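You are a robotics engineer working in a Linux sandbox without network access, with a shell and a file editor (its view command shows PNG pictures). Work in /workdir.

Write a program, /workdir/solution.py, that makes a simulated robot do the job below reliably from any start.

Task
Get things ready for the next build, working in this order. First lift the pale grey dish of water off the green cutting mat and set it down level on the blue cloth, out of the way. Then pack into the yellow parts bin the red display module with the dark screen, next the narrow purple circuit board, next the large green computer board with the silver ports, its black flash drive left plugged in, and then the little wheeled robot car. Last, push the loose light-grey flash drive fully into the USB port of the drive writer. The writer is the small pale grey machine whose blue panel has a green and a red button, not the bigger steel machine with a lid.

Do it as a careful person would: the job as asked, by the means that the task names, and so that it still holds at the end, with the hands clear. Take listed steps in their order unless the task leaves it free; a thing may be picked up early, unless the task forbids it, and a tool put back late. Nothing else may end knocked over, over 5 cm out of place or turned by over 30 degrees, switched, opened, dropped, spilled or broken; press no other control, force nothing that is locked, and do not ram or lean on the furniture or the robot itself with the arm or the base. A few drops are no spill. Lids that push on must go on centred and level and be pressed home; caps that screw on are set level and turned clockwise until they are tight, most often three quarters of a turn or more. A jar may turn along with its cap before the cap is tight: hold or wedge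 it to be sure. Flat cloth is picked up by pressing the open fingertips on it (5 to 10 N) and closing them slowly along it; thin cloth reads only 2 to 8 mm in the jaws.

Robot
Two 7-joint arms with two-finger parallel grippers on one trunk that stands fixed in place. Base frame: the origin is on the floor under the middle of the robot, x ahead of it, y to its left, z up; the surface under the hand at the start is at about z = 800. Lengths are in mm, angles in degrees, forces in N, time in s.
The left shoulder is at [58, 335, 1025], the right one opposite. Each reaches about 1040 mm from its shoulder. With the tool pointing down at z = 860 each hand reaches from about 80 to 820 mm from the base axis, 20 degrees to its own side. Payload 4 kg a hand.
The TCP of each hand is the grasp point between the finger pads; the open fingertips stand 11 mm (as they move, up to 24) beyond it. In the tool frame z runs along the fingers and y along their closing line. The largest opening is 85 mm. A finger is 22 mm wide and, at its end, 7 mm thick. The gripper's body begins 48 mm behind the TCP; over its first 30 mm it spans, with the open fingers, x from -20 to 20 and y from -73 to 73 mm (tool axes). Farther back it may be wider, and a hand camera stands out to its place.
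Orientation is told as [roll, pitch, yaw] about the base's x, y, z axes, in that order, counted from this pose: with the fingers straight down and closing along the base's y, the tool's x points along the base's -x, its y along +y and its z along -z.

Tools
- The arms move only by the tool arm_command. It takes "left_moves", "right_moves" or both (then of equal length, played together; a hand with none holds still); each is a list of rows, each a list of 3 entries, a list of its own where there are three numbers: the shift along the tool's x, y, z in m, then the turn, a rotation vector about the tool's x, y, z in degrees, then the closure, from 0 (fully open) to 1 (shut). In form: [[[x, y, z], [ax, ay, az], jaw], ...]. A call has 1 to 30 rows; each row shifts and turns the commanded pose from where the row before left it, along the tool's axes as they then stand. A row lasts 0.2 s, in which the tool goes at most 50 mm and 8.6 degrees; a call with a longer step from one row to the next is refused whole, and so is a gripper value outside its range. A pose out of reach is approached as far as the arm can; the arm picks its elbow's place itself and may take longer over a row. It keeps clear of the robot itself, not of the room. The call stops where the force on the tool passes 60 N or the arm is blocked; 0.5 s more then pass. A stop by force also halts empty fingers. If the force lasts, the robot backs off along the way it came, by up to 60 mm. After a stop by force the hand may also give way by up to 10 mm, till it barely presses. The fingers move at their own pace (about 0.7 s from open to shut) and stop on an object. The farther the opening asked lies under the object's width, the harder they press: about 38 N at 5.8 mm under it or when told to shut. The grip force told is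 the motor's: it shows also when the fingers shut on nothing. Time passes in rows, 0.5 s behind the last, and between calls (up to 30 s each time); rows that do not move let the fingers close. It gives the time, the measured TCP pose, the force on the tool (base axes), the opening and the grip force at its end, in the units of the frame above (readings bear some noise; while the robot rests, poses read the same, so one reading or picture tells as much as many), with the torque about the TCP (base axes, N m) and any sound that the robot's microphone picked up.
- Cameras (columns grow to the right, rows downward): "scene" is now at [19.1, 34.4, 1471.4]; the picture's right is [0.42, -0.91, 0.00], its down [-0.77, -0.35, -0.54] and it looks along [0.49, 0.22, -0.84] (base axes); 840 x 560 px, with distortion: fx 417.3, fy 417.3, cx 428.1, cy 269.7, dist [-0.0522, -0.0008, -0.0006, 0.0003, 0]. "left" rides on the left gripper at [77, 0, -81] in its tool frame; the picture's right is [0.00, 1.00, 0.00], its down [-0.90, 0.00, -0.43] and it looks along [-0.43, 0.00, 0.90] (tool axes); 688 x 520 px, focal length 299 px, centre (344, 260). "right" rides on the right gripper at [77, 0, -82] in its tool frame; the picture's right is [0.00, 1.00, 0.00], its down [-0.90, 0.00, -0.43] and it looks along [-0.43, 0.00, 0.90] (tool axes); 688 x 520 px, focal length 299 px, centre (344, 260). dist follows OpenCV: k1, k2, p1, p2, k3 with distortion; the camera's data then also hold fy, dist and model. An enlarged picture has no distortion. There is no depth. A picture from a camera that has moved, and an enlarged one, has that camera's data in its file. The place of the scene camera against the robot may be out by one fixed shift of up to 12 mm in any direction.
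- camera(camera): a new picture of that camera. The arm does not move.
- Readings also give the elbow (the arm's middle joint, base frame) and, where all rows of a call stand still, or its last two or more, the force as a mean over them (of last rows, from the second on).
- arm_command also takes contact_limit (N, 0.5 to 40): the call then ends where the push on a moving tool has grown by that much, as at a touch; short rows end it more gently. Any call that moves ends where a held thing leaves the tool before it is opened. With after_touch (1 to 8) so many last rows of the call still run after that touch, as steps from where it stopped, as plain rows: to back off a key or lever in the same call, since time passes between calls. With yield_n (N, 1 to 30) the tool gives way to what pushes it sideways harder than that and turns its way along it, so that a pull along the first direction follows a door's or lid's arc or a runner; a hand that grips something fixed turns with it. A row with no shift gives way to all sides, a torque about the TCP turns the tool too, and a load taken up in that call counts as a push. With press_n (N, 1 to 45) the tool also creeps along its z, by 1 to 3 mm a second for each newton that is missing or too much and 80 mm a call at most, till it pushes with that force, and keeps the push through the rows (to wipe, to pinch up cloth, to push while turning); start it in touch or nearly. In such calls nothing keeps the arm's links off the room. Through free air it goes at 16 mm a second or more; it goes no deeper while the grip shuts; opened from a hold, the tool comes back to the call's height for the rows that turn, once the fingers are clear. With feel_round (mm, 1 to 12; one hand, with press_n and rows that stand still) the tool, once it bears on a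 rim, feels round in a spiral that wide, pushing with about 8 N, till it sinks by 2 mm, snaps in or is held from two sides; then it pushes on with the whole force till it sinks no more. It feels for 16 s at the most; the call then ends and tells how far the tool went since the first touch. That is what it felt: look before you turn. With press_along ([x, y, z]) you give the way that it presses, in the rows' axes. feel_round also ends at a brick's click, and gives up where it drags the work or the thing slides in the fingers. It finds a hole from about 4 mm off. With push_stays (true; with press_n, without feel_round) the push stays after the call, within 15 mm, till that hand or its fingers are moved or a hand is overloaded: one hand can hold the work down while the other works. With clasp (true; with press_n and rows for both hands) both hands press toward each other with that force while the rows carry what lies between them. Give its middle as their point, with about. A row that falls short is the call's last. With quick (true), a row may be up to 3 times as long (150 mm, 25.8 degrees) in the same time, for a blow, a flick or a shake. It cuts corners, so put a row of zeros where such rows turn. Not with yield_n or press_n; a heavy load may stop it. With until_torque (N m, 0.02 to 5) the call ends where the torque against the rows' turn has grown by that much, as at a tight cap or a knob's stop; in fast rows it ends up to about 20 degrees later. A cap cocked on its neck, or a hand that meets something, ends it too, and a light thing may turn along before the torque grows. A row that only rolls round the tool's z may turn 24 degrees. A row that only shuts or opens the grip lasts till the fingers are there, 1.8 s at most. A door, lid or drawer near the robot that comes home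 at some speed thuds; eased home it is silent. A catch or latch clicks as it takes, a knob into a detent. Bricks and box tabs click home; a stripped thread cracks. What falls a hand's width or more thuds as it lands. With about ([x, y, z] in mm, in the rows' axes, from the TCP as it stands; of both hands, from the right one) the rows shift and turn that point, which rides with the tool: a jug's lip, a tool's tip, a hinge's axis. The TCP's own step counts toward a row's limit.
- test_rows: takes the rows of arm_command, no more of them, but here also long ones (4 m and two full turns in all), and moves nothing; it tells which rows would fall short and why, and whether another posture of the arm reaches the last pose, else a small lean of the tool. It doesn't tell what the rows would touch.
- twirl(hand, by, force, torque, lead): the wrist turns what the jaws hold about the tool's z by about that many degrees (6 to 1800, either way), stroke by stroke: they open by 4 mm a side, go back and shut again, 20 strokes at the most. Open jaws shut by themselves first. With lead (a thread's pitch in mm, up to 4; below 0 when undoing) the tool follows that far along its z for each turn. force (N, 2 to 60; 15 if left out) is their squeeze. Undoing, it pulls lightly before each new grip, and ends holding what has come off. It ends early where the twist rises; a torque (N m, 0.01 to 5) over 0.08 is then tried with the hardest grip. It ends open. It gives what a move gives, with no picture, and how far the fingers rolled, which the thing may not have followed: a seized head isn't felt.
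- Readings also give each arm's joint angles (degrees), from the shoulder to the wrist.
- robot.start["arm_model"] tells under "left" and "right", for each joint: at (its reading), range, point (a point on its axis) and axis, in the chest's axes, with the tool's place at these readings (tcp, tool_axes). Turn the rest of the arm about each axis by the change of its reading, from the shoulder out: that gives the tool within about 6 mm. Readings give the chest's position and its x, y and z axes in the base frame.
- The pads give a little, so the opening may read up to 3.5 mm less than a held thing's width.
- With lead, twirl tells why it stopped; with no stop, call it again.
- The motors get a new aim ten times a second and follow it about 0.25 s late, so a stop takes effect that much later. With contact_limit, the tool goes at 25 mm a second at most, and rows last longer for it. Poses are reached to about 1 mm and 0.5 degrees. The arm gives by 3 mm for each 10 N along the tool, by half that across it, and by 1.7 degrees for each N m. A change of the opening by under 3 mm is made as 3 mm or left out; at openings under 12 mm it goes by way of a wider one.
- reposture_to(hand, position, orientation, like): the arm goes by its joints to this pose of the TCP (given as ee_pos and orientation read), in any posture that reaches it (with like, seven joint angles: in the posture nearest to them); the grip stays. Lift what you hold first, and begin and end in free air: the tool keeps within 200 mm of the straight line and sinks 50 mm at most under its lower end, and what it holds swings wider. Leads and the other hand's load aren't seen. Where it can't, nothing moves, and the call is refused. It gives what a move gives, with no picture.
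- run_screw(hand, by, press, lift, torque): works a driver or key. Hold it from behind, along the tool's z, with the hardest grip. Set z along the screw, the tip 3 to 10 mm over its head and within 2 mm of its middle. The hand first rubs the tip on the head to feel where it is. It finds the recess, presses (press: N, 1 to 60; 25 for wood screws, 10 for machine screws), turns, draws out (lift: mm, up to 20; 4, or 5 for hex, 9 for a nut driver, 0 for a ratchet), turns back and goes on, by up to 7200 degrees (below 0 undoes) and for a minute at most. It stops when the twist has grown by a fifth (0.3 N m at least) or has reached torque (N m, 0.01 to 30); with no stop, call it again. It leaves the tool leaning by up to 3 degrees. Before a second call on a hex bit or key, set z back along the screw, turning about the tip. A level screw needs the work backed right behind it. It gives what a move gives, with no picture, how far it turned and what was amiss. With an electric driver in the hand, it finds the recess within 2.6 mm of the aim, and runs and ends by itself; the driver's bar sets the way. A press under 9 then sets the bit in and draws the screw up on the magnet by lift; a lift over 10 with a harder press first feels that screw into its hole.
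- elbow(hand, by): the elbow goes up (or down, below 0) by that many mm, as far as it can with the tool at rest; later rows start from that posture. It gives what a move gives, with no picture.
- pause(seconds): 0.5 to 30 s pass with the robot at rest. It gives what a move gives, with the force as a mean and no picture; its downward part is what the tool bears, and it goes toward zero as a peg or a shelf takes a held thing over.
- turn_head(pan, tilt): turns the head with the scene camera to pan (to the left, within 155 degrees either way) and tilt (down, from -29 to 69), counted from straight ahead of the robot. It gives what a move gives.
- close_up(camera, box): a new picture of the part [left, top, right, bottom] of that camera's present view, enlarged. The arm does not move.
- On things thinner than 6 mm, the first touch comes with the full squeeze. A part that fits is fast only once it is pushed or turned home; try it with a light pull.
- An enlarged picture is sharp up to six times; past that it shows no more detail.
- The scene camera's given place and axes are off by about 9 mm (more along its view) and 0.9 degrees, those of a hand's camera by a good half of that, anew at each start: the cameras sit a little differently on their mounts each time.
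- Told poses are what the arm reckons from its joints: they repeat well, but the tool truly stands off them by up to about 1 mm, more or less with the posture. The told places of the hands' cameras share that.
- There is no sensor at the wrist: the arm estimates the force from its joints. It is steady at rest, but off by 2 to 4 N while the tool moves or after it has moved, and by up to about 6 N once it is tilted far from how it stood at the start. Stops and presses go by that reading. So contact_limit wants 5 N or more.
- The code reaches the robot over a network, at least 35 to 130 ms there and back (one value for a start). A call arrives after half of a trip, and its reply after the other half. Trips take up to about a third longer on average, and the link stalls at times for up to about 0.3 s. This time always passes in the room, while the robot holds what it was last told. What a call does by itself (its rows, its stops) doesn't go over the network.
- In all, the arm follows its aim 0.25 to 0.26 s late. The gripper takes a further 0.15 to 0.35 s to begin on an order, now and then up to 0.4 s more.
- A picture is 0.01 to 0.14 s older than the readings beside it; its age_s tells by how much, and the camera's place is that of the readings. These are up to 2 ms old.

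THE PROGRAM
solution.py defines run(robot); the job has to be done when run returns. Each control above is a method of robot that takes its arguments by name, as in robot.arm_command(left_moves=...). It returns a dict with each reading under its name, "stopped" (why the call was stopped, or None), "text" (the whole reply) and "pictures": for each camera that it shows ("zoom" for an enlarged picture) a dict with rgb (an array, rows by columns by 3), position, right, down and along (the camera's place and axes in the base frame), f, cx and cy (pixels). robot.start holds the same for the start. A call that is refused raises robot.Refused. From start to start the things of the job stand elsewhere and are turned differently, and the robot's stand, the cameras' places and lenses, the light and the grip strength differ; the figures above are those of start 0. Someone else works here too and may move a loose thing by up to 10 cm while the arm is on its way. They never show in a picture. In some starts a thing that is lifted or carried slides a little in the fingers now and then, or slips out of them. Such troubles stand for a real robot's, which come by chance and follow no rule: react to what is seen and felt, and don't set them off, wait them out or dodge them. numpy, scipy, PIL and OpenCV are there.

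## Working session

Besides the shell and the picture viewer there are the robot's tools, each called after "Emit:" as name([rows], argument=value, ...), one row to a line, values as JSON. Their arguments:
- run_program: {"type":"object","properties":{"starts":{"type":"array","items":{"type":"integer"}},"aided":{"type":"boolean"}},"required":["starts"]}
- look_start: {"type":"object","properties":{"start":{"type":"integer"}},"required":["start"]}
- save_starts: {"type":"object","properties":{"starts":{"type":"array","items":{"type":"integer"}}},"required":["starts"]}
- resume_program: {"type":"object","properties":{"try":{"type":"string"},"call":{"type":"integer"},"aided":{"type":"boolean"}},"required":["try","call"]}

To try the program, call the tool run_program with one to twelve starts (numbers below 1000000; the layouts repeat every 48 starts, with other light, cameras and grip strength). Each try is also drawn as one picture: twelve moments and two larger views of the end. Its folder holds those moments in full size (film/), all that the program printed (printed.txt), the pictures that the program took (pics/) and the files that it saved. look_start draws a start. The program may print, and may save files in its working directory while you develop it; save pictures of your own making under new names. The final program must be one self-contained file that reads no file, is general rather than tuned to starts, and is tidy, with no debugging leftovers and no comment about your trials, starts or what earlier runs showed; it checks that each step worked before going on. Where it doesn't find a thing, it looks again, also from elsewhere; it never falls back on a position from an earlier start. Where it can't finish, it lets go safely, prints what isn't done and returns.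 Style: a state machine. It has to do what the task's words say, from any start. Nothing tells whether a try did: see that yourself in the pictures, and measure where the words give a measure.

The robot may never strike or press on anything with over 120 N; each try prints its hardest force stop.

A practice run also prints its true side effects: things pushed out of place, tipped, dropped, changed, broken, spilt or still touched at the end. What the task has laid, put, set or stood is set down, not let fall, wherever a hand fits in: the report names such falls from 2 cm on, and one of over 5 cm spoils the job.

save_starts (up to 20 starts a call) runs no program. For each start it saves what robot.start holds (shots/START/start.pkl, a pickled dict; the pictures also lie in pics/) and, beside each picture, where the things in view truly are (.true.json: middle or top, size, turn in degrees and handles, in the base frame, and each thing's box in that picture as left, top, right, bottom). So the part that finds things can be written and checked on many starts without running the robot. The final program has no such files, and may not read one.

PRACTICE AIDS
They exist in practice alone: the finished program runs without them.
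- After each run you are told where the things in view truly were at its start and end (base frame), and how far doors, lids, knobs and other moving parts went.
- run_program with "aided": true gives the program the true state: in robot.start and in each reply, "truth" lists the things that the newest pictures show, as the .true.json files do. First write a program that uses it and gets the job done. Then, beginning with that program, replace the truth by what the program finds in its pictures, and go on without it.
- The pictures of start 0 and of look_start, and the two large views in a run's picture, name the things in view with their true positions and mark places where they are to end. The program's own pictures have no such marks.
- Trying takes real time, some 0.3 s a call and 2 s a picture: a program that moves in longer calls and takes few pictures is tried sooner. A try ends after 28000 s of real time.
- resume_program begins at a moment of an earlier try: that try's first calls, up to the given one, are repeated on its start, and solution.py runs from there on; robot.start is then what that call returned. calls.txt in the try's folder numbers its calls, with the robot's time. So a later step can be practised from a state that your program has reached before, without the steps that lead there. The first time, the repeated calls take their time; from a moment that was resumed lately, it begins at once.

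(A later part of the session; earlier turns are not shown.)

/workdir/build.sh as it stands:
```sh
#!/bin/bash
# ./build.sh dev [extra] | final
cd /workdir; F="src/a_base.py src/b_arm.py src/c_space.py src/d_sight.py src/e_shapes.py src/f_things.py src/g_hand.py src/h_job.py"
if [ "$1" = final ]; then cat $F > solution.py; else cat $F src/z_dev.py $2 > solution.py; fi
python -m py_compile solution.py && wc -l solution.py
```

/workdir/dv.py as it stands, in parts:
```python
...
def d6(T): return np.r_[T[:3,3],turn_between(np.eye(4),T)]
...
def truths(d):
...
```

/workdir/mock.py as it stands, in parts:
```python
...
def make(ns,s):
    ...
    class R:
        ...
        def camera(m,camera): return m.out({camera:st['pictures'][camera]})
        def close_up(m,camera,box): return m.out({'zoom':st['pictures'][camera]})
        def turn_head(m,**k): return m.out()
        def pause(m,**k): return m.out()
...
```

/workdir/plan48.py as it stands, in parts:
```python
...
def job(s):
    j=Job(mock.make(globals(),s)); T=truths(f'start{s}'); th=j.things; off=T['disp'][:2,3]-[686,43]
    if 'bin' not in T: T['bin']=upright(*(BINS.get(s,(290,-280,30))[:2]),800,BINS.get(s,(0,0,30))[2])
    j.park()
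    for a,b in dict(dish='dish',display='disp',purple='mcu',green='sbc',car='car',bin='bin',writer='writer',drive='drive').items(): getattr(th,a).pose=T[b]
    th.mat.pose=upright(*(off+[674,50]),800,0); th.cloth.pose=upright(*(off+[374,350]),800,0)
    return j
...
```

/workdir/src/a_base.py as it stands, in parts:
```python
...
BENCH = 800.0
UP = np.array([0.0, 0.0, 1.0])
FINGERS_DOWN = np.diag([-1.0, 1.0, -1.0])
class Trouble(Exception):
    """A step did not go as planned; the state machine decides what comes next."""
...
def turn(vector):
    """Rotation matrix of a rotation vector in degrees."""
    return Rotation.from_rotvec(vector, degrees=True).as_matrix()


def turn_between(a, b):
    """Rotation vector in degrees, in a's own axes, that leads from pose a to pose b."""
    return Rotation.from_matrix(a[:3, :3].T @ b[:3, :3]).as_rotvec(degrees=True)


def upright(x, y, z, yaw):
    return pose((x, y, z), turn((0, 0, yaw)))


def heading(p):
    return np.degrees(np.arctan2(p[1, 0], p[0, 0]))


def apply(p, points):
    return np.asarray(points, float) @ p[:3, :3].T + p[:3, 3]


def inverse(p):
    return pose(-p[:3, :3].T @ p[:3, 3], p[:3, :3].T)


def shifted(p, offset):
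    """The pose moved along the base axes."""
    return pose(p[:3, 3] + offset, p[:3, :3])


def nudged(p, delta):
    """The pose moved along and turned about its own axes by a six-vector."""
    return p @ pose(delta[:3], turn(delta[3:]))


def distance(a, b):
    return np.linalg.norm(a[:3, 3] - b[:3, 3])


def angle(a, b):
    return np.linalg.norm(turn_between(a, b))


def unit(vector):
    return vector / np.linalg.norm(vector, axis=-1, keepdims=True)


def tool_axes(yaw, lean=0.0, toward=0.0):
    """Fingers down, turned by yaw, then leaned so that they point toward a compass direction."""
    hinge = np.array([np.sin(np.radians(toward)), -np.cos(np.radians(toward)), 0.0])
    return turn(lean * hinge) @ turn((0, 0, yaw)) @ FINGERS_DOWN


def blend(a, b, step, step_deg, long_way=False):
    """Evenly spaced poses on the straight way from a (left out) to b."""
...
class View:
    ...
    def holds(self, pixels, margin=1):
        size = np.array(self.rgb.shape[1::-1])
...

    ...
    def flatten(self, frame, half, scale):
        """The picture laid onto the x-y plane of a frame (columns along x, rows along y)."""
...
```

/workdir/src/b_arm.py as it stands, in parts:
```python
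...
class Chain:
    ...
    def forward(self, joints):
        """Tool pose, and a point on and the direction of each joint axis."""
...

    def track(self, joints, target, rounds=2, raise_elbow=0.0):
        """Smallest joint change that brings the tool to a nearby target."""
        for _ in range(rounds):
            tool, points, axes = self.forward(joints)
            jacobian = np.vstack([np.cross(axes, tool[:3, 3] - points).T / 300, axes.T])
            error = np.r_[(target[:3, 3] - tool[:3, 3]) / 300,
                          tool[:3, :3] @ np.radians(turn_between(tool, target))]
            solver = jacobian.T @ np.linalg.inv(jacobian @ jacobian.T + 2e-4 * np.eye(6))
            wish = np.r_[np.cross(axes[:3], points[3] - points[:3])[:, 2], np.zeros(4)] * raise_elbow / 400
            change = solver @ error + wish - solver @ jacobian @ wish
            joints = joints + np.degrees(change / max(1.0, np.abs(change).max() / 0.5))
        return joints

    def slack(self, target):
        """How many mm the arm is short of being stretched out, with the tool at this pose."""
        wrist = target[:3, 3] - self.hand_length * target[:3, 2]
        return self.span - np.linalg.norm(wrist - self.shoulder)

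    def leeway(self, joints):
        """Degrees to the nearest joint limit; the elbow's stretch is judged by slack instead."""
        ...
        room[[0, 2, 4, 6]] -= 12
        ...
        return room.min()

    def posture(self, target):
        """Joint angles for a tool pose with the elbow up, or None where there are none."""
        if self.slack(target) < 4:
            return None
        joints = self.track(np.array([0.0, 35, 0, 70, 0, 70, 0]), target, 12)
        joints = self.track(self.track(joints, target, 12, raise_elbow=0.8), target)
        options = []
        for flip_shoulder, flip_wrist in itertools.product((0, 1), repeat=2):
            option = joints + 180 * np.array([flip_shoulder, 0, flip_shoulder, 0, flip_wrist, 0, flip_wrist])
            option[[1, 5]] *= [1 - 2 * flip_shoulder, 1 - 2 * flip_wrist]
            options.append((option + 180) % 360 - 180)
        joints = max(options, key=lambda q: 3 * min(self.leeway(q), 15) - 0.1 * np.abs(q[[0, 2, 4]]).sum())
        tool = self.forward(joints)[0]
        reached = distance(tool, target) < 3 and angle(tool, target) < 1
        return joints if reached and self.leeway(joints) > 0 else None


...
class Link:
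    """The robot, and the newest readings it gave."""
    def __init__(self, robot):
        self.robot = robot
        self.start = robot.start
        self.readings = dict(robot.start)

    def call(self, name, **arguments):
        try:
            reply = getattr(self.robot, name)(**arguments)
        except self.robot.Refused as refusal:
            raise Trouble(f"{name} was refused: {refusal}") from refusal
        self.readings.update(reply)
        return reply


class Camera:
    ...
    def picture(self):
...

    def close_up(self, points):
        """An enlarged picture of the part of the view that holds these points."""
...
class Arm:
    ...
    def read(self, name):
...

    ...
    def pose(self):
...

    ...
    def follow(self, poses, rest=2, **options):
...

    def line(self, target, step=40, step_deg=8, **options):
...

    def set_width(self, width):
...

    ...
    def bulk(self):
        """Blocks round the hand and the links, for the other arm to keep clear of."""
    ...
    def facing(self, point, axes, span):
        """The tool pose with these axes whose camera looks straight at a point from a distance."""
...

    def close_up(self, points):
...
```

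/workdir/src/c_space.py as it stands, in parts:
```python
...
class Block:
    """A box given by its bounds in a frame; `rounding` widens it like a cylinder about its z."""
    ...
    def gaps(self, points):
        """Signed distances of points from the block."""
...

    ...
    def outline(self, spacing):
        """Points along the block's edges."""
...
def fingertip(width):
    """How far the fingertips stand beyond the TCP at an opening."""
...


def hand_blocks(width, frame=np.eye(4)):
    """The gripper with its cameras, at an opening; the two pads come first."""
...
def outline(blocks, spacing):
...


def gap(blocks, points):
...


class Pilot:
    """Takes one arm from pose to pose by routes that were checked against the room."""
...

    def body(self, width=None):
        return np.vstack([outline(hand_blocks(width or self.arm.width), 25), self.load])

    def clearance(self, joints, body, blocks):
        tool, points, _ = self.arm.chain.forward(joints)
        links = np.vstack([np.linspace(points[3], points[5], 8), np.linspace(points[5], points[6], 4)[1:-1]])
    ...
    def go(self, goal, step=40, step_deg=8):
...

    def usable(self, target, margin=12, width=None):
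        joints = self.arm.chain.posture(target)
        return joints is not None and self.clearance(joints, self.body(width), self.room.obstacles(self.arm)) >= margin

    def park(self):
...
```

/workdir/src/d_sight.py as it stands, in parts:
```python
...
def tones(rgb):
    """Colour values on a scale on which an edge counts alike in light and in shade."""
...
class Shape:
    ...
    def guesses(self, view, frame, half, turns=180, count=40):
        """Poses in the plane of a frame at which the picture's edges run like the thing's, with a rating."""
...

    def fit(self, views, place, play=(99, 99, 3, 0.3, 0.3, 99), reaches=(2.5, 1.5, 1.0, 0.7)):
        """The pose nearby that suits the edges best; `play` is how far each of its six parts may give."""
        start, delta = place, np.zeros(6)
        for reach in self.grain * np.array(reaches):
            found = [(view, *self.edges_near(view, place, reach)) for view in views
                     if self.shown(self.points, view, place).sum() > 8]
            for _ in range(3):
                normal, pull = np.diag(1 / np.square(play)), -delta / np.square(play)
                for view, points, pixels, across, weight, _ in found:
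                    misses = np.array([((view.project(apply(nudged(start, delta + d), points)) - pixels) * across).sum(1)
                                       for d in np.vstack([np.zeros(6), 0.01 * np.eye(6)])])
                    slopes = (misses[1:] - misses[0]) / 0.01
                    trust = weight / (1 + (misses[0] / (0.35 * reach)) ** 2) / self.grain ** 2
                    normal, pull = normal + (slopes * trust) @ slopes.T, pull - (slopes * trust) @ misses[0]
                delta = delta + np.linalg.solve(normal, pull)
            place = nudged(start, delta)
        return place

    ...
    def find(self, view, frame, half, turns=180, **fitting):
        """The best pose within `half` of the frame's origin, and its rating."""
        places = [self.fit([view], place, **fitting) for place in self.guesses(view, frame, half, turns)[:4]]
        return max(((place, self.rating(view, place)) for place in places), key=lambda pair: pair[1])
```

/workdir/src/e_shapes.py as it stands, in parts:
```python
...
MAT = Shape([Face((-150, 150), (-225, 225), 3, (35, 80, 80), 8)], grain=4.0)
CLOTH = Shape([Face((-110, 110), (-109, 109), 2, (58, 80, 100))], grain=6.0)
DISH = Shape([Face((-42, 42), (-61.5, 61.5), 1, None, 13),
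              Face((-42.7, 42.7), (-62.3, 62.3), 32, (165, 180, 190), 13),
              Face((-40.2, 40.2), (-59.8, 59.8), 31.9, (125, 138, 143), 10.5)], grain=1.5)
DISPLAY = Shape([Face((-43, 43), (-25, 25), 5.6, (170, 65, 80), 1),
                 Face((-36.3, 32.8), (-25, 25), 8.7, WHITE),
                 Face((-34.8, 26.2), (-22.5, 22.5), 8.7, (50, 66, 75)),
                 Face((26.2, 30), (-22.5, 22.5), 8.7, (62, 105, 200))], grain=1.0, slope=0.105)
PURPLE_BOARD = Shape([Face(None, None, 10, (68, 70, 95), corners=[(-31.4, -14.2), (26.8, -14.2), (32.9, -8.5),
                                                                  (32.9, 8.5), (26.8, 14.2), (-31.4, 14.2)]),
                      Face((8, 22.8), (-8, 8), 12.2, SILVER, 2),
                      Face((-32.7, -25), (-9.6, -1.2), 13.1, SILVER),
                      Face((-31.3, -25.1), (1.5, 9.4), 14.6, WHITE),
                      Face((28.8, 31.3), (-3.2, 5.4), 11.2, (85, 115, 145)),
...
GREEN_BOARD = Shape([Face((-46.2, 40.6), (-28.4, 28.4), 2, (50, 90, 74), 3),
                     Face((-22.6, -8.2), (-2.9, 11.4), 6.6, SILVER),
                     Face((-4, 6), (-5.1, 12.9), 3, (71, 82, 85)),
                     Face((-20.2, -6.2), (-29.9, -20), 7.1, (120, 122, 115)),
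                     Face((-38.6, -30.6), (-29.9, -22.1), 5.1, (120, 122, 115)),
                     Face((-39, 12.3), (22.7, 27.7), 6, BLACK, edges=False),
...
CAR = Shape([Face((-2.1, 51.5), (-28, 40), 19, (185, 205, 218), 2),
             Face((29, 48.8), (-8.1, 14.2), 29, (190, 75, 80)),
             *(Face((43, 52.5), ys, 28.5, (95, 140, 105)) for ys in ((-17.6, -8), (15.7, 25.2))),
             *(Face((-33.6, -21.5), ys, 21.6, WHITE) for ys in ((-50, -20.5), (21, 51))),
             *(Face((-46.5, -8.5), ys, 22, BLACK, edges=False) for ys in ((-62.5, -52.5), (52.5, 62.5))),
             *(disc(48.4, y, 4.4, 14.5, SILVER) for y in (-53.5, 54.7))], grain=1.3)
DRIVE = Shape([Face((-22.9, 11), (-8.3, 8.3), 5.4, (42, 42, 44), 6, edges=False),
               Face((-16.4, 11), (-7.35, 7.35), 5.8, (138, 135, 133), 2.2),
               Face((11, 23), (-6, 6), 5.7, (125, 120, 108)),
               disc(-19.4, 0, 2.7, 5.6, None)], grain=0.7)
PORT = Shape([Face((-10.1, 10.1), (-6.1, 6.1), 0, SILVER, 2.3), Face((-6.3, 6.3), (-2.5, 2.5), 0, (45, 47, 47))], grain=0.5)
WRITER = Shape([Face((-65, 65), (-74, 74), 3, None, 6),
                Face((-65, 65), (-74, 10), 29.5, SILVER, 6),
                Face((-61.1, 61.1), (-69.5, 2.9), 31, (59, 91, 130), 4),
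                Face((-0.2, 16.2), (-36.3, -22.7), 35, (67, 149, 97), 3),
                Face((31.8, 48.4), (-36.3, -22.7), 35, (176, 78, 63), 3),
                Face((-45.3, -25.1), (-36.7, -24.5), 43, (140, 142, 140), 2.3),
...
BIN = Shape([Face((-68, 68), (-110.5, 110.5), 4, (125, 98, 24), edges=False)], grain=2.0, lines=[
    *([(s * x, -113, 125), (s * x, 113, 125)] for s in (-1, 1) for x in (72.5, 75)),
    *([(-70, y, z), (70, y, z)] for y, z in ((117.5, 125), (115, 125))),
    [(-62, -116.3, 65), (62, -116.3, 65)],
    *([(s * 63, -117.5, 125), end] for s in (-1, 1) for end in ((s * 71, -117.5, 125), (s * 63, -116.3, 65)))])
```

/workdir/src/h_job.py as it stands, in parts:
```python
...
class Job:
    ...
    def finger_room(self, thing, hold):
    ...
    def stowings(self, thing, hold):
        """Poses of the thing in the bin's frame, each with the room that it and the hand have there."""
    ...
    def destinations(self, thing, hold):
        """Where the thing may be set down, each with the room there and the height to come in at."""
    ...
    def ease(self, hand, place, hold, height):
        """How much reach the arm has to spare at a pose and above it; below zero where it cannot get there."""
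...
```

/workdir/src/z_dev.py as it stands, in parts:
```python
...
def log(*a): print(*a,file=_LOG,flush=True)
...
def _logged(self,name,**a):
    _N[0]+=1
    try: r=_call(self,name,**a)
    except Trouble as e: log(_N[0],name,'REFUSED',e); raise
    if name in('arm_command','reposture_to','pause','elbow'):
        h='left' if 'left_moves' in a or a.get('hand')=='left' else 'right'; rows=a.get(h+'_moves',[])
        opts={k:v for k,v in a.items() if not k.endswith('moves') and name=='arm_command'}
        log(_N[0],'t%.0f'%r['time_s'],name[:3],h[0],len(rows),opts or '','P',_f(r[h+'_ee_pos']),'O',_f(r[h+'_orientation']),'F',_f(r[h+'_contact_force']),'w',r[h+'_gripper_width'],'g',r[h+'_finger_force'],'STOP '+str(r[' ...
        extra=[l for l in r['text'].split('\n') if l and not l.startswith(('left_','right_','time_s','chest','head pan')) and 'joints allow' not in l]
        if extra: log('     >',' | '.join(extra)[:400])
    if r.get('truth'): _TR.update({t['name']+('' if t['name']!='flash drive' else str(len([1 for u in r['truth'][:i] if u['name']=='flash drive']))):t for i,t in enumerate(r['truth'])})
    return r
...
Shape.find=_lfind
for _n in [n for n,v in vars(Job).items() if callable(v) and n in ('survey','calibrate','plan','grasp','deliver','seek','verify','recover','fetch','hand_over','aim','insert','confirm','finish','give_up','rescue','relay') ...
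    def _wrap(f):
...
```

```bash
cd /workdir && python - <<'E'
exec(open('plan48.py').read().split("if __name__")[0])
j=job(45); th=j.things.car; print(d6(th.pose),d6(j.things.bin.pose))
for hand,hold in itertools.product(j.hands,th.grips):
    print(hand.arm.side,d6(hold.pose),round(j.finger_room(th,hold),1),round(j.ease(hand,th.pose,hold,70)),[(round(room,1),round(j.ease(hand,p,hold,h))) for p,room,h in j.destinations(th,hold)])
for th in (j.things.display,j.things.purple,j.things.green):
    for hold in th.grips[:12]:
        print(th.name[:7],d6(hold.pose),[(round(p[0,3]),round(room,1)) for p,room in j.stowings(th,hold)])
E
```

```text
[610. 225. 803.  -0.  -0. -93.] [275. -78. 800.   0.   0. 171.]
left [ 12.     6.    31.02   0.   180.     0.  ] 47.9 -1 [(np.float64(-0.1), 197), (np.float64(-0.1), -1)]
left [  14.3     6.     31.97   -0.   -172.     -0.  ] 46.6 -1 [(np.float64(-0.2), -1), (np.float64(-0.2), -1)]
left [ 12.     6.    31.02 180.    -0.     0.  ] 47.9 -1 [(np.float64(6.4), -1), (np.float64(6.4), 191)]
left [  9.7    6.    31.97 179.56  -0.    12.56] 48.2 148 [(np.float64(8.0), -1), (np.float64(8.0), -1)]
left [ 22.     6.    31.02   0.   180.     0.  ] 47.6 -1 [(np.float64(-0.1), -1), (np.float64(-0.1), -1)]
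left [  24.3     6.     31.97   -0.   -172.     -0.  ] 47.2 -1 [(np.float64(0.0), -1), (np.float64(0.0), 156)]
left [ 22.     6.    31.02 180.    -0.     0.  ] 47.6 -1 [(np.float64(8.0), -1), (np.float64(8.0), 186)]
left [ 19.7    6.    31.97 179.56  -0.    12.56] 47.8 147 [(np.float64(8.0), -1), (np.float64(8.0), -1)]
right [ 12.     6.    31.02   0.   180.     0.  ] 47.9 -1 [(np.float64(-0.1), 327), (np.float64(-0.1), 311)]
right [  14.3     6.     31.97   -0.   -172.     -0.  ] 46.6 -1 [(np.float64(-0.2), -1), (np.float64(-0.2), 295)]
right [ 12.     6.    31.02 180.    -0.     0.  ] 47.9 -1 [(np.float64(6.4), 330), (np.float64(6.4), 308)]
right [  9.7    6.    31.97 179.56  -0.    12.56] 48.2 -1 [(np.float64(8.0), 312), (np.float64(8.0), -1)]
right [ 22.     6.    31.02   0.   180.     0.  ] 47.6 -1 [(np.float64(-0.1), -1), (np.float64(-0.1), 300)]
right [  24.3     6.     31.97   -0.   -172.     -0.  ] 47.2 -1 [(np.float64(0.0), -1), (np.float64(0.0), 277)]
right [ 22.     6.    31.02 180.    -0.     0.  ] 47.6 -1 [(np.float64(8.0), 334), (np.float64(8.0), 303)]
right [ 19.7    6.    31.97 179.56  -0.    12.56] 47.8 -1 [(np.float64(8.0), 317), (np.float64(8.0), 323)]
display [  16.89    1.     26.54   -0.   -166.     -0.  ] [(-24, np.float64(1.0)), (24, np.float64(1.0))]
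display [  19.57    1.     26.73   -0.   -158.     -0.  ] [(-22, np.float64(-0.8)), (22, np.float64(-0.7))]
display [  7.11   1.    26.54 178.66  -0.    21.94] [(16, np.float64(7.1)), (-18, np.float64(7.0))]
display [  4.43   1.    26.73 176.69  -0.    34.35] [(22, np.float64(3.0)), (-22, np.float64(3.0))]
display [  28.89    1.     26.54   -0.   -166.     -0.  ] [(-22, np.float64(-0.5)), (22, np.float64(-0.5))]
display [  31.57    1.     26.73   -0.   -158.     -0.  ] [(-34, np.float64(-0.8)), (34, np.float64(-0.7))]
display [ 19.11   1.    26.54 178.66  -0.    21.94] [(10, np.float64(7.6)), (-16, np.float64(9.0))]
display [ 16.43   1.    26.73 176.69  -0.    34.35] [(14, np.float64(6.7)), (-16, np.float64(8.6))]
display [  30.89    1.     26.54   -0.   -166.     -0.  ] [(-24, np.float64(-0.5)), (24, np.float64(-0.5))]
display [  33.57    1.     26.73   -0.   -158.     -0.  ] [(-34, np.float64(-1.4)), (34, np.float64(-1.4))]
display [ 21.11   1.    26.54 178.66  -0.    21.94] [(10, np.float64(7.6)), (-14, np.float64(9.0))]
display [ 18.43   1.    26.73 176.69  -0.    34.35] [(12, np.float64(6.7)), (-14, np.float64(8.6))]
purple  [  -4.42    0.     29.81   -0.   -166.     -0.  ] [(-30, np.float64(4.0)), (30, np.float64(4.0))]
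purple  [  -1.36    0.     29.88   -0.   -158.     -0.  ] [(-28, np.float64(6.5)), (28, np.float64(6.5))]
purple  [-15.58   0.    29.81 178.66  -0.    21.94] [(34, np.float64(0.9)), (-34, np.float64(0.9))]
purple  [-18.64   0.    29.88 176.69  -0.    34.35] [(36, np.float64(-2.1)), (-36, np.float64(-2.1))]
purple  [   5.58    0.     29.81   -0.   -166.     -0.  ] [(-32, np.float64(2.4)), (32, np.float64(2.4))]
purple  [   8.64    0.     29.88   -0.   -158.     -0.  ] [(-34, np.float64(1.0)), (34, np.float64(1.0))]
purple  [ -5.58   0.    29.81 178.66  -0.    21.94] [(32, np.float64(2.4)), (-32, np.float64(2.4))]
purple  [ -8.64   0.    29.88 176.69  -0.    34.35] [(34, np.float64(1.0)), (-34, np.float64(1.0))]
purple  [  15.58    0.     29.81   -0.   -166.     -0.  ] [(-34, np.float64(0.9)), (34, np.float64(0.9))]
purple  [  18.64    0.     29.88   -0.   -158.     -0.  ] [(-36, np.float64(-2.1)), (36, np.float64(-2.1))]
purple  [  4.42   0.    29.81 178.66  -0.    21.94] [(30, np.float64(4.0)), (-30, np.float64(4.0))]
purple  [  1.36   0.    29.88 176.69  -0.    34.35] [(28, np.float64(6.5)), (-28, np.float64(6.5))]
green c [  38.85    1.     25.89   -0.   -166.     -0.  ] [(-10, np.float64(-0.8)), (10, np.float64(-0.8))]
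green c [  41.51    1.     26.09   -0.   -158.     -0.  ] [(-22, np.float64(-2.1)), (22, np.float64(-2.1))]
green c [ 29.15   1.    25.89 178.66  -0.    21.94] [(-16, np.float64(5.8)), (16, np.float64(5.8))]
green c [ 26.49   1.    26.09 176.69  -0.    34.35] [(18, np.float64(-0.5)), (-18, np.float64(-0.5))]
```

```bash
cd /workdir && python - <<'E'
import re
# ---- a/b: posture with swivel, sounds
s=open('src/b_arm.py').read()
a=s.index('    def track('); b=s.index('    def slack(')
s=s[:a]+'''    def track(self, joints, target, rounds=2, raise_elbow=0.0, drift=np.zeros(7)):
        """Smallest joint change that brings the tool to a nearby target; the last two arguments swing the elbow."""
        for _ in range(rounds):
            tool, points, axes = self.forward(joints)
            jacobian = np.vstack([np.cross(axes, tool[:3, 3] - points).T / 300, axes.T])
            error = np.r_[(target[:3, 3] - tool[:3, 3]) / 300,
                          tool[:3, :3] @ np.radians(turn_between(tool, target))]
            solver = jacobian.T @ np.linalg.inv(jacobian @ jacobian.T + 2e-4 * np.eye(6))
            wish = drift + np.r_[np.cross(axes[:3], points[3] - points[:3])[:, 2], np.zeros(4)] * raise_elbow / 400
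            change = solver @ error + wish - solver @ jacobian @ wish
            joints = joints + np.degrees(change / max(1.0, np.abs(change).max() / 0.5))
        return joints

'''+s[b:]
s=s.replace('''        joints = max(options, key=lambda q: 3 * min(self.leeway(q), 15) - 0.1 * np.abs(q[[0, 2, 4]]).sum())
''','''        joints = max(options, key=lambda q: 3 * min(self.leeway(q), 15) - 0.1 * np.abs(q[[0, 2, 4]]).sum())
        for _ in range(10):
            if abs(joints[6]) > 158:
                joints = self.track(self.track(joints, target, 1, drift=-0.3 * np.sign(joints) * np.eye(7)[6]), target)
''')
s=s.replace('''        self.readings = dict(robot.start)

''','''        self.readings = dict(robot.start)
        self.sounds = []

''').replace('''        self.readings.update(reply)
''','''        self.readings.update(reply)
        self.sounds += [line for line in reply["text"].splitlines() if line.startswith("heard")]
''')
open('src/b_arm.py','w').write(s)

s=open('src/c_space.py').read()
s=s.replace('''    def body(self, width=None):
        return np.vstack([outline(hand_blocks(width or self.arm.width), 25), self.load])''','''    def body(self, width=None):
        """Points on the hand with its load, or on the bare hand at another opening."""
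        if width:
            return outline(hand_blocks(width), 25)
        return np.vstack([self.body(self.arm.width + 1), self.load])''')
open('src/c_space.py','w').write(s)

s=open('src/d_sight.py').read()
s=s.replace('''    def fit(self, views, place, play=(99, 99, 3, 0.3, 0.3, 99), reaches=(2.5, 1.5, 1.0, 0.7)):
        """The pose nearby that suits the edges best; `play` is how far each of its six parts may give."""
        start, delta = place, np.zeros(6)
''','''    def fit(self, views, place, play=(99, 99, 3, 0.3, 0.3, 99), pivot=None, reaches=(2.5, 1.5, 1.0, 0.7)):
        """The pose nearby that suits the edges best; `play` is how far it may shift and turn in the pivot's axes."""
        pivot = place if pivot is None else pivot
        mount, delta = inverse(pivot) @ place, np.zeros(6)
''').replace("nudged(start, delta + d), points","nudged(pivot, delta + d) @ mount, points").replace("place = nudged(start, delta)\n","place = nudged(pivot, delta) @ mount\n")
s=s.replace("for place in self.guesses(view, frame, half, turns)[:4]]","for place in [frame, *self.guesses(view, frame, half, turns)[:4]]]")
open('src/d_sight.py','w').write(s)
E
cat > src/f_things.py <<'E'


# ---------------------------------------------------------------- the things and the room

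FLOOR, RIM = 4.0, 125.0
PORT_ON_WRITER = pose((-35.6, -30.4, 43))
DRIVE_AXIS = pose((0, 0, 3.5))
OTHER_FACE = DRIVE_AXIS @ pose(axes=turn((180, 0, 0))) @ inverse(DRIVE_AXIS)

Grip = collections.namedtuple("Grip", "pose width opening")
Spot = collections.namedtuple("Spot", "pose room height")


def grip(x, y, lowest, width, opening, yaw, tilt=0):
    """A hold from above in a thing's frame; tilt raises the camera's side of the hand."""
    axes = turn((0, 0, yaw)) @ turn((0, tilt, 0)) @ FINGERS_DOWN
    tip = np.array([x, y, lowest + 11 * abs(np.sin(np.radians(tilt)))])
    return Grip(pose(tip - fingertip(width) * axes[:, 2], axes), width, opening)


def drive_grip(x, lean, roll):
    """A hold of the drive in mid air; lean is the angle between the fingers and the way the plug points."""
    width = 7 if roll % 180 else 17
    axes = turn((roll, 0, 0)) @ turn((0, lean - 90, 0)) @ FINGERS_DOWN
    return Grip(DRIVE_AXIS @ pose((x, 0, 0) - (fingertip(width) - 6) * axes[:, 2], axes), width, width + 16)


PLUG_END_GRIPS = [drive_grip(13, 90, roll) for roll in (0, 180)]
TAIL_GRIPS = [drive_grip(-15, lean, roll) for lean in (65, 55, 72, 45, 35, 25) for roll in (0, 180, 90, 270)]


class Thing:
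    """Something to be found: its look, its bulk, the ways to hold it, where it goes and its last known pose."""

    def __init__(self, name, shape, solids=(), grips=(), goal=None, berth=None, sure=0.4, two_faced=False):
        self.name, self.shape, self.solids, self.grips = name, shape, solids, grips
        self.goal, self.berth, self.sure, self.two_faced = goal, berth, sure, two_faced
        self.points = outline(self.blocks(np.eye(4)), 8) if solids else shape.points
        self.pose = None

    @property
    def tops(self):
        """Points on the upper side, for judging how near a finger may come."""
        return apply(self.pose, np.vstack([self.shape.points, self.shape.spots]))

    def blocks(self, place):
        return [Block(place, *bounds) for bounds in self.solids]

    def surroundings(self, place, margin=20):
        return apply(place, self.points * (1 + margin / self.shape.radius))


def bin_walls(place):
    """The bin's walls as blocks; the rear one is as thick as its ledge."""
    front = place @ pose((0, -110.5, FLOOR), turn((2.2, 0, 0)))
    walls = [Block(place, (-75, 75), (104, 118), (0, RIM)), Block(front, (-75, 75), (-6, 0), (0, 62))]
    for s in (-1, 1):
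        side = place @ pose((s * 68, 0, FLOOR), turn((0, s * 2.2, 0)))
        walls += [Block(side, (0, s * 7), (-118, 118), (0, RIM - FLOOR)),
                  Block(front, (s * 63, s * 75), (-6, 0), (0, RIM - FLOOR))]
    return walls


def make_things():
    """A berth is (place along the bin, roll of the hand away from the nearer end wall)."""
    cloth = Thing("blue cloth", CLOTH)
    box = Thing("parts bin", BIN, [((-76, 76), (-118, 118), (0, RIM + 1))], sure=0.3)
    writer = Thing("drive writer", WRITER, [((-65, 65), (-74, 74), (0, 35)), ((-65, 65), (3, 74), (0, 78)),
                                            ((-46, -25), (-37, -24), (0, 43))], sure=0.38)
    dish = Thing("dish of water", DISH, [((-43, 43), (-62.5, 62.5), (0, 32))],
                 [grip(s * 41.5, 0, 13, 2.5, 24, yaw) for s in (-1, 1) for yaw in (90, -90)], cloth)
    display = Thing("display module", DISPLAY, [((-43, 43), (-25, 25), (0, 12.5))],
                    [grip(x, 1, 2, 50, 56, yaw, tilt) for x in (0, 12, 24, 26, 28, 30, 32, 34) for yaw in (0, 180)
                     for tilt in (14, 22)], box, berth=(57, 18))
    purple = Thing("purple circuit board", PURPLE_BOARD,
                   [((-33, 27), (-14.2, 14.2), (0, 14.6)), ((27, 33), (-11, 11), (0, 11))],
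                   [grip(x, 0, 2.5, 28.4, 37, yaw, tilt) for x in (-10, 0, 10) for yaw in (0, 180)
                    for tilt in (14, 22)], box, berth=(-81, -24))
    green = Thing("green computer board", GREEN_BOARD,
                  [((-46.2, 40.6), (-28.4, 28.4), (0, 2)), ((-44, 22), (-30, 27.7), (0, 11)),
                   ((22, 44), (-24.5, 26.6), (0, 18)), ((44, 78), (-8, 10), (9, 18))],
                  [grip(34, 1, 4, 51, 62, yaw, tilt) for yaw in (0, 180) for tilt in (14, 22)], box, berth=(-16, 0))
    car = Thing("robot car", CAR, [((-66, 54), (-50, 50), (8, 14)), ((0, 54), (-62, 62), (0, 14)),
                                   ((-46.5, -8.5), (-62.5, 62.5), (0, 38)), ((-2, 52), (-28, 40), (14, 30))],
                [grip(x, 6, 14.5, 68, 78, yaw, tilt) for x in (12, 22) for yaw in (0, 180) for tilt in (0, 8)],
                box, berth=(16, 0), sure=0.3)
    drive = Thing("flash drive", DRIVE, [((-23, 11), (-8.5, 8.5), (0, 7)), ((11, 23), (-6, 6), (1.2, 5.8))],
                  [grip(x, 0, 0.5, 17, 33, 0, -tilt) for x in (13, -11) for tilt in (0, 10, 20, 30)],
                  writer, sure=0.56, two_faced=True)
    return types.SimpleNamespace(mat=Thing("cutting mat", MAT, sure=0.3), cloth=cloth, bin=box, writer=writer, dish=dish,
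                                 display=display, purple=purple, green=green, car=car, drive=drive)


class Room:
    """What the arms keep clear of. The bench's fixed furniture is placed by the cutting mat."""

    CLUTTER = 45.0

    def __init__(self, things):
        self.things = things
        self.arms = []

    def furniture(self):
        blocks = [Block(np.eye(4), (-300, 90), (-210, 210), (0, 1650))]
        if self.things.mat.pose is None:
            return blocks + [Block(np.eye(4), (100, 1200), (-1200, 1200), (0, BENCH + 150))]
        mat = self.things.mat.pose
        return blocks + [Block(mat, (111, 111), (56, 56), (418, 600), rounding=48),
                         Block(mat, (165, 600), (-1000, 1000), (490, 600)),
                         Block(mat, (300, 600), (86, 1000), (0, 500)),
                         Block(mat, (175, 600), (-1000, -230), (0, 190)),
                         Block(mat, (170, 600), (190, 1000), (0, 190)),
                         Block(mat, (-130, 600), (330, 1000), (0, 130)),
                         Block(mat, (-40, 600), (-1000, -320), (0, 56))]

    def obstacles(self, arm=None):
        """Furniture, clutter, bin and writer; for an arm, also the other arm."""
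        blocks = self.furniture() + [Block(np.eye(4), (100, 1200), (-1200, 1200), (0, BENCH + self.CLUTTER))]
        for thing in (self.things.bin, self.things.writer):
            if thing.pose is not None:
                blocks += thing.blocks(thing.pose)
        return blocks + [block for other in self.arms if arm and other is not arm for block in other.bulk()]
E
cat > src/g_hand.py <<'E'


# ---------------------------------------------------------------- looking and handling

def levelled(place):
    return upright(*place[:3, 3], heading(place))


def slant(place):
    return np.degrees(np.arccos(np.clip(place[2, 2], -1, 1)))


def settled(place):
    """The pose without a tilt that is too slight to be told from none."""
    return levelled(place) if slant(place) < 4 else place


def patch(centre, half):
    """Corners of a square patch of the bench, with room for what stands on it."""
    return np.array([(centre[0] + x, centre[1] + y, BENCH + z) for x in (-half, half) for y in (-half, half) for z in (0, 60)])


class Hand:
    """An arm with its pilot, and what it holds."""

    HOVER = 70.0
    CALIBRATION = [(0, 20, 0, 300, 0, 0), (0, 20, 0, 400, -40, 110), (-80, 20, 0, 260, -20, 0),
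                   (-80, 35, -50, 330, 0, 0), (0, 40, 0, 300, 30, -60), (80, 30, 40, 280, 0, 30),
                   (80, 15, 0, 360, -60, 0), (0, 8, 0, 230, -20, 0)]

    def __init__(self, link, side, room):
        self.arm = Arm(link, side)
        self.pilot = Pilot(self.arm, room)
        self.room = room
        room.arms.append(self.arm)
        self.held = self.grip = self.refuge = None

    def tour(self, centre):
        """Pictures of one spot from many sides and distances."""
        arm, views = self.arm, []
        for yaw, lean, toward, span, dx, dy in self.CALIBRATION:
            axes = tool_axes(180 + arm.sign * yaw, lean, arm.sign * toward)
            target = arm.facing(centre + [dx, arm.sign * dy, 0], axes, span)
            if self.pilot.usable(target):
                self.pilot.go(target)
                views.append(arm.camera.picture())
        if len(views) < 5:
            raise Trouble(f"the {arm.side} hand cannot look round the mat")
        return views

    def fingers(self):
        return hand_blocks(self.arm.width, self.arm.pose)[:8]

    def look(self, points):
        view = self.arm.close_up(points)
        view.screens = self.fingers()
        return view

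    def look_past_load(self, points):
        view = self.look(points)
        view.screens += self.held.blocks(self.load_pose)
        return view

    def look_from_above(self, points, span):
        """Go where the camera has these points in view, as steeply as reach allows; None where it cannot."""
        centre = (points.min(axis=0) + points.max(axis=0)) / 2
        toward = np.degrees(np.arctan2(*(centre - self.arm.chain.shoulder)[1::-1]))
        for extra, lean in itertools.product((0, 80), (25, 15, 35, 45, 55, 0)):
            target = self.arm.facing(centre, tool_axes(180 + toward, lean, toward), span + extra)
            if self.pilot.usable(target, width=85):
                self.arm.set_width(85)
                self.pilot.go(target)
                return self.look(points)
        return None

    # ------------------------------------------------------------ holding

    @property
    def load_pose(self):
        return self.arm.pose @ inverse(self.grip.pose)

    @property
    def loaded(self):
        return self.held is not None and self.arm.width > max(0.5 * self.grip.width, self.grip.width - 8)

    def take_hold(self, thing, hold):
        self.held, self.grip = thing, hold
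        self.pilot.load = apply(inverse(hold.pose), thing.points[::3])

    def close_on(self, thing, hold):
        """Shut the fingers; tells whether they found the thing between them, and opens them again if not."""
        found = max(-5, -hold.width / 2) < self.arm.set_width(0) - hold.width < 3
        if found:
            self.take_hold(thing, hold)
        else:
            self.arm.set_width(hold.opening)
        return found

    def let_go(self):
        self.held.pose = self.load_pose
        self.arm.set_width(self.grip.opening)
        self.held = self.grip = None
        self.pilot.load = np.zeros((0, 3))

    def faces(self, thing, place):
        """Whether the camera looks at a face of the thing rather than at its edge."""
        return not thing.two_faced or abs(place[:3, 2] @ self.arm.pose[:3, 1]) < 0.5

    def inspect(self, holder):
        """Measure with this hand's camera how the thing sits in the holder's fingers."""
        thing, expected = holder.held, holder.load_pose
        view = self.look(thing.surroundings(expected, 12))
        if holder is not self:
            view.screens += holder.fingers()
        if thing.two_faced and apply(inverse(expected), view.pose[:3, 3])[2] < 0:
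            expected = expected @ OTHER_FACE
        pinch = holder.arm.pose @ pose((0, 0, fingertip(holder.arm.width) - 5))
        place, rating = expected, 0.0
        for swing in (0, 12, -12, 25, -25, 40, -40):
            if rating < thing.sure:
                frame = nudged(pinch, (0, 0, 0, 0, swing, 0)) @ inverse(pinch) @ expected
                found = thing.shape.find(view, frame, 12, turns=6, play=(20, 2, 3, 3, 12, 3), pivot=pinch)
                place, rating = max((place, rating), found, key=lambda pair: pair[1])
        if rating < 0.7 * thing.sure:
            raise Trouble(f"the {thing.name} is not made out in the fingers")
        holder.take_hold(thing, holder.grip._replace(pose=inverse(place) @ holder.arm.pose))

    def check_hold(self):
        if not self.loaded:
            raise Trouble(f"the {self.held.name} has left the fingers")
        if self.faces(self.held, self.load_pose):
            self.inspect(self)

    # ------------------------------------------------------------ short moves

    def creep(self, target, slow=12.0, limit=6.0):
        """Move to the target, slowly over the last stretch, or until a touch; tells how many mm are left."""
        arm = self.arm
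        length = distance(arm.pose, target)
        near = shifted(target, (arm.pose[:3, 3] - target[:3, 3]) * min(1.0, slow / max(length, 1e-6)))
        arm.follow((blend(arm.pose, near, 5, 1) if length > slow else []) + blend(near, target, 1.5, 1), contact_limit=limit)
        return distance(arm.pose, target)

    def retreat(self, offset, step=15):
        """Move straight by an offset, slowly at first."""
        start = self.arm.pose
        near = shifted(start, offset * min(1.0, 12 / np.linalg.norm(offset)))
        self.arm.follow(blend(start, near, 4, 1) + blend(near, shifted(start, offset), step, 1))

    def withdraw(self):
        """Rise out of the bin or the clutter, then wait out of the head camera's way."""
        if self.held and not self.loaded:
            self.let_go()
        body, blocks = apply(self.arm.pose, self.pilot.body()), self.room.obstacles()
        height = next((h for h in range(0, 200, 20) if gap(blocks, body + h * UP) > 5), 0)
        if height:
            self.retreat(height * UP)
        if self.held:
            self.pilot.go(self.refuge, 12, 2)
        else:
            self.pilot.park()
E
cat > src/h_job.py <<'E'


# ---------------------------------------------------------------- finding things on the bench

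class Scout:
    """Keeps the things' poses up to date, with the head camera and, where that fails, the hands' cameras."""

    def __init__(self, link, things, hands):
        self.things, self.hands = things, hands
        self.head = Camera(link, "scene")

    def overview(self, points):
        view = self.head.close_up(points)
        for hand in self.hands:
            view.screens += hand.arm.bulk() + (hand.held.blocks(hand.load_pose) if hand.held else [])
        return view

    def search(self, thing, look, centre, half=150):
        """Search a patch of the bench, then look closely at the best match."""
        view = look(patch(centre, half + 0.7 * thing.shape.radius))
        place, rating = thing.shape.find(view, upright(centre[0], centre[1], BENCH + 3, 0), half)
        if rating > 0.5 * thing.sure:
            place, rating = thing.shape.find(look(thing.surroundings(place, 25)), upright(*place[:3, 3], 0), 20)
        if rating > thing.sure:
            thing.pose = place
        return rating > thing.sure

    def search_by_hand(self, thing, centre):
        for hand in sorted(self.hands, key=lambda hand: -hand.arm.sign * centre[1]):
            if not hand.held and hand.look_from_above(patch(centre, 150), 330):
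                found = self.search(thing, hand.look, centre)
                hand.pilot.park()
                return found
        return False

    def locate(self, thing, hint=None):
        """Look round the hint or the last known place, then farther and farther from it."""
        hint = (thing.pose[:3, 3] if hint is None else hint)[:2]
        grid = sorted(itertools.product((330, 590, 850), (-390, -130, 130, 390)), key=lambda c: np.linalg.norm(c - hint))
        for centres in ([hint], grid[:4], grid[4:]):
            if any(self.search(thing, self.overview, centre) for centre in centres):
                return True
            if any(self.search_by_hand(thing, centre) for centre in centres[:4]):
                return True
        return False

    def require(self, thing, hint=None):
        if not self.locate(thing, hint):
            raise Trouble(f"the {thing.name} is not to be seen")

    def refit(self, thing, view, half=25, turns=12, play=(99, 99, 3, 1, 1, 99)):
        """Find the thing again near its known pose; tells whether it is there."""
        place, rating = thing.shape.find(view, settled(thing.pose), half, turns, play=play)
        if rating > thing.sure:
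            thing.pose = place
        return rating > thing.sure

    def check_goal(self, goal):
        """Follow the cloth or the bin with the head camera, should it have been moved."""
        view = self.overview(patch(goal.pose[:3, 3], goal.shape.radius + 70))
        place, rating = goal.shape.find(view, levelled(goal.pose), 110, turns=30)
        if rating < 0.8 * goal.sure:
            raise Trouble(f"the {goal.name} is not made out beneath the hand")
        if distance(place, goal.pose) > 14 or angle(place, goal.pose) > 3:
            goal.pose = levelled(place)

    def free_places(self, thing):
        """Bare places on the bench in front of the mat, with room for the thing and the fingers."""
        radius = thing.shape.radius + 25
        others = [other for other in vars(self.things).values() if other not in (thing, self.things.mat)]
        view = self.overview(patch(apply(self.things.mat.pose, (-200, 0, 0)), 280))
        for x, y in itertools.product((-170 - radius, -120, -280), (0, 70, -70, 140, -140)):
            frame = upright(*apply(self.things.mat.pose, (x, y, 0))[:2], BENCH, 0)
            flat = tones(cv2.medianBlur(view.flatten(frame, radius, 0.4)[0], 5))
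            bare = np.percentile(np.linalg.norm(flat - np.median(flat, axis=(0, 1)), axis=2), 99) < 16
            if bare and all(gap(other.blocks(other.pose), frame[:3, 3] + 10 * UP) > radius for other in others):
                yield frame


# ---------------------------------------------------------------- choosing hand, grip and place

class Planner:
    """Rates grips and places by the room they leave and the reach they spare."""

    def __init__(self, things, room, hands, errands):
        self.things, self.room, self.hands, self.errands = things, room, hands, errands
        self.berths = {}

    def other(self, hand):
        return self.hands[hand is self.hands[0]]

    def neighbours(self, thing, place):
        return [other for other in self.errands if other is not thing
                and distance(other.pose, place) < thing.shape.radius + other.shape.radius + 20]

    def finger_room(self, thing, place, hold):
        blocks = hand_blocks(hold.opening, place @ hold.pose)
        room = min((gap(blocks[:8], other.tops) for other in self.neighbours(thing, place)), default=np.inf)
        walls = bin_walls(self.things.bin.pose) + self.things.writer.blocks(self.things.writer.pose)
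        return min(room, gap(walls, outline(blocks, 15)))

    def ease(self, hand, place, hold, height):
        """From 0 to 2, how much reach the arm has to spare at a pose and above it; None where it has none."""
        target = place @ hold.pose
        above = shifted(target, height * UP)
        spare = min(hand.arm.chain.slack(target), hand.arm.chain.slack(above))
        return min(spare, 50) / 25 if spare > 8 and hand.pilot.usable(above, 4, hold.opening) else None

    def stowings(self, thing, hold):
        """Poses of the thing in the bin's frame, each with the room that it and the hand have there."""
        key = (thing.name, hold.pose.tobytes())
        if key not in self.berths:
            along, roll = thing.berth
            walls = bin_walls(np.eye(4))
            points = np.vstack([thing.points, outline(hand_blocks(hold.opening, hold.pose), 10)])
            self.berths[key] = []
            for yaw in (0, 180):
                place = pose((0, along, 0), turn((roll, 0, 0)) @ turn((0, 0, yaw)))
                place[2, 3] = FLOOR - apply(place, points)[:, 2].min()
                shifts = np.arange(-36, 37, 2.0)
                rooms = np.min([wall.gaps(apply(place, points) + shifts[:, None, None] * [1, 0, 0]) for wall in walls], axis=0)
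                best = np.argmax(np.minimum(rooms, 15).min(axis=1) + 0.1 * np.minimum(rooms, 15).mean(axis=1))
                self.berths[key].append((shifted(place, (shifts[best], 0, 0)), rooms[best].min()))
        return self.berths[key]

    def seats(self, port, hold):
        """The drive fully in the port, either way round."""
        for yaw in (90, -90):
            place = port @ upright(0, 0, 0, yaw) @ pose((0, 0, 11), turn((0, 90, 0))) @ inverse(DRIVE_AXIS)
            yield Spot(place, gap(self.room.obstacles(), outline(hand_blocks(hold.opening, place @ hold.pose), 10)), 45)

    def spots(self, thing, hold):
        goal = thing.goal
        if goal is self.things.cloth:
            return [Spot(upright(*goal.pose[:2, 3], BENCH + 2, heading(thing.pose)), np.inf, Hand.HOVER)]
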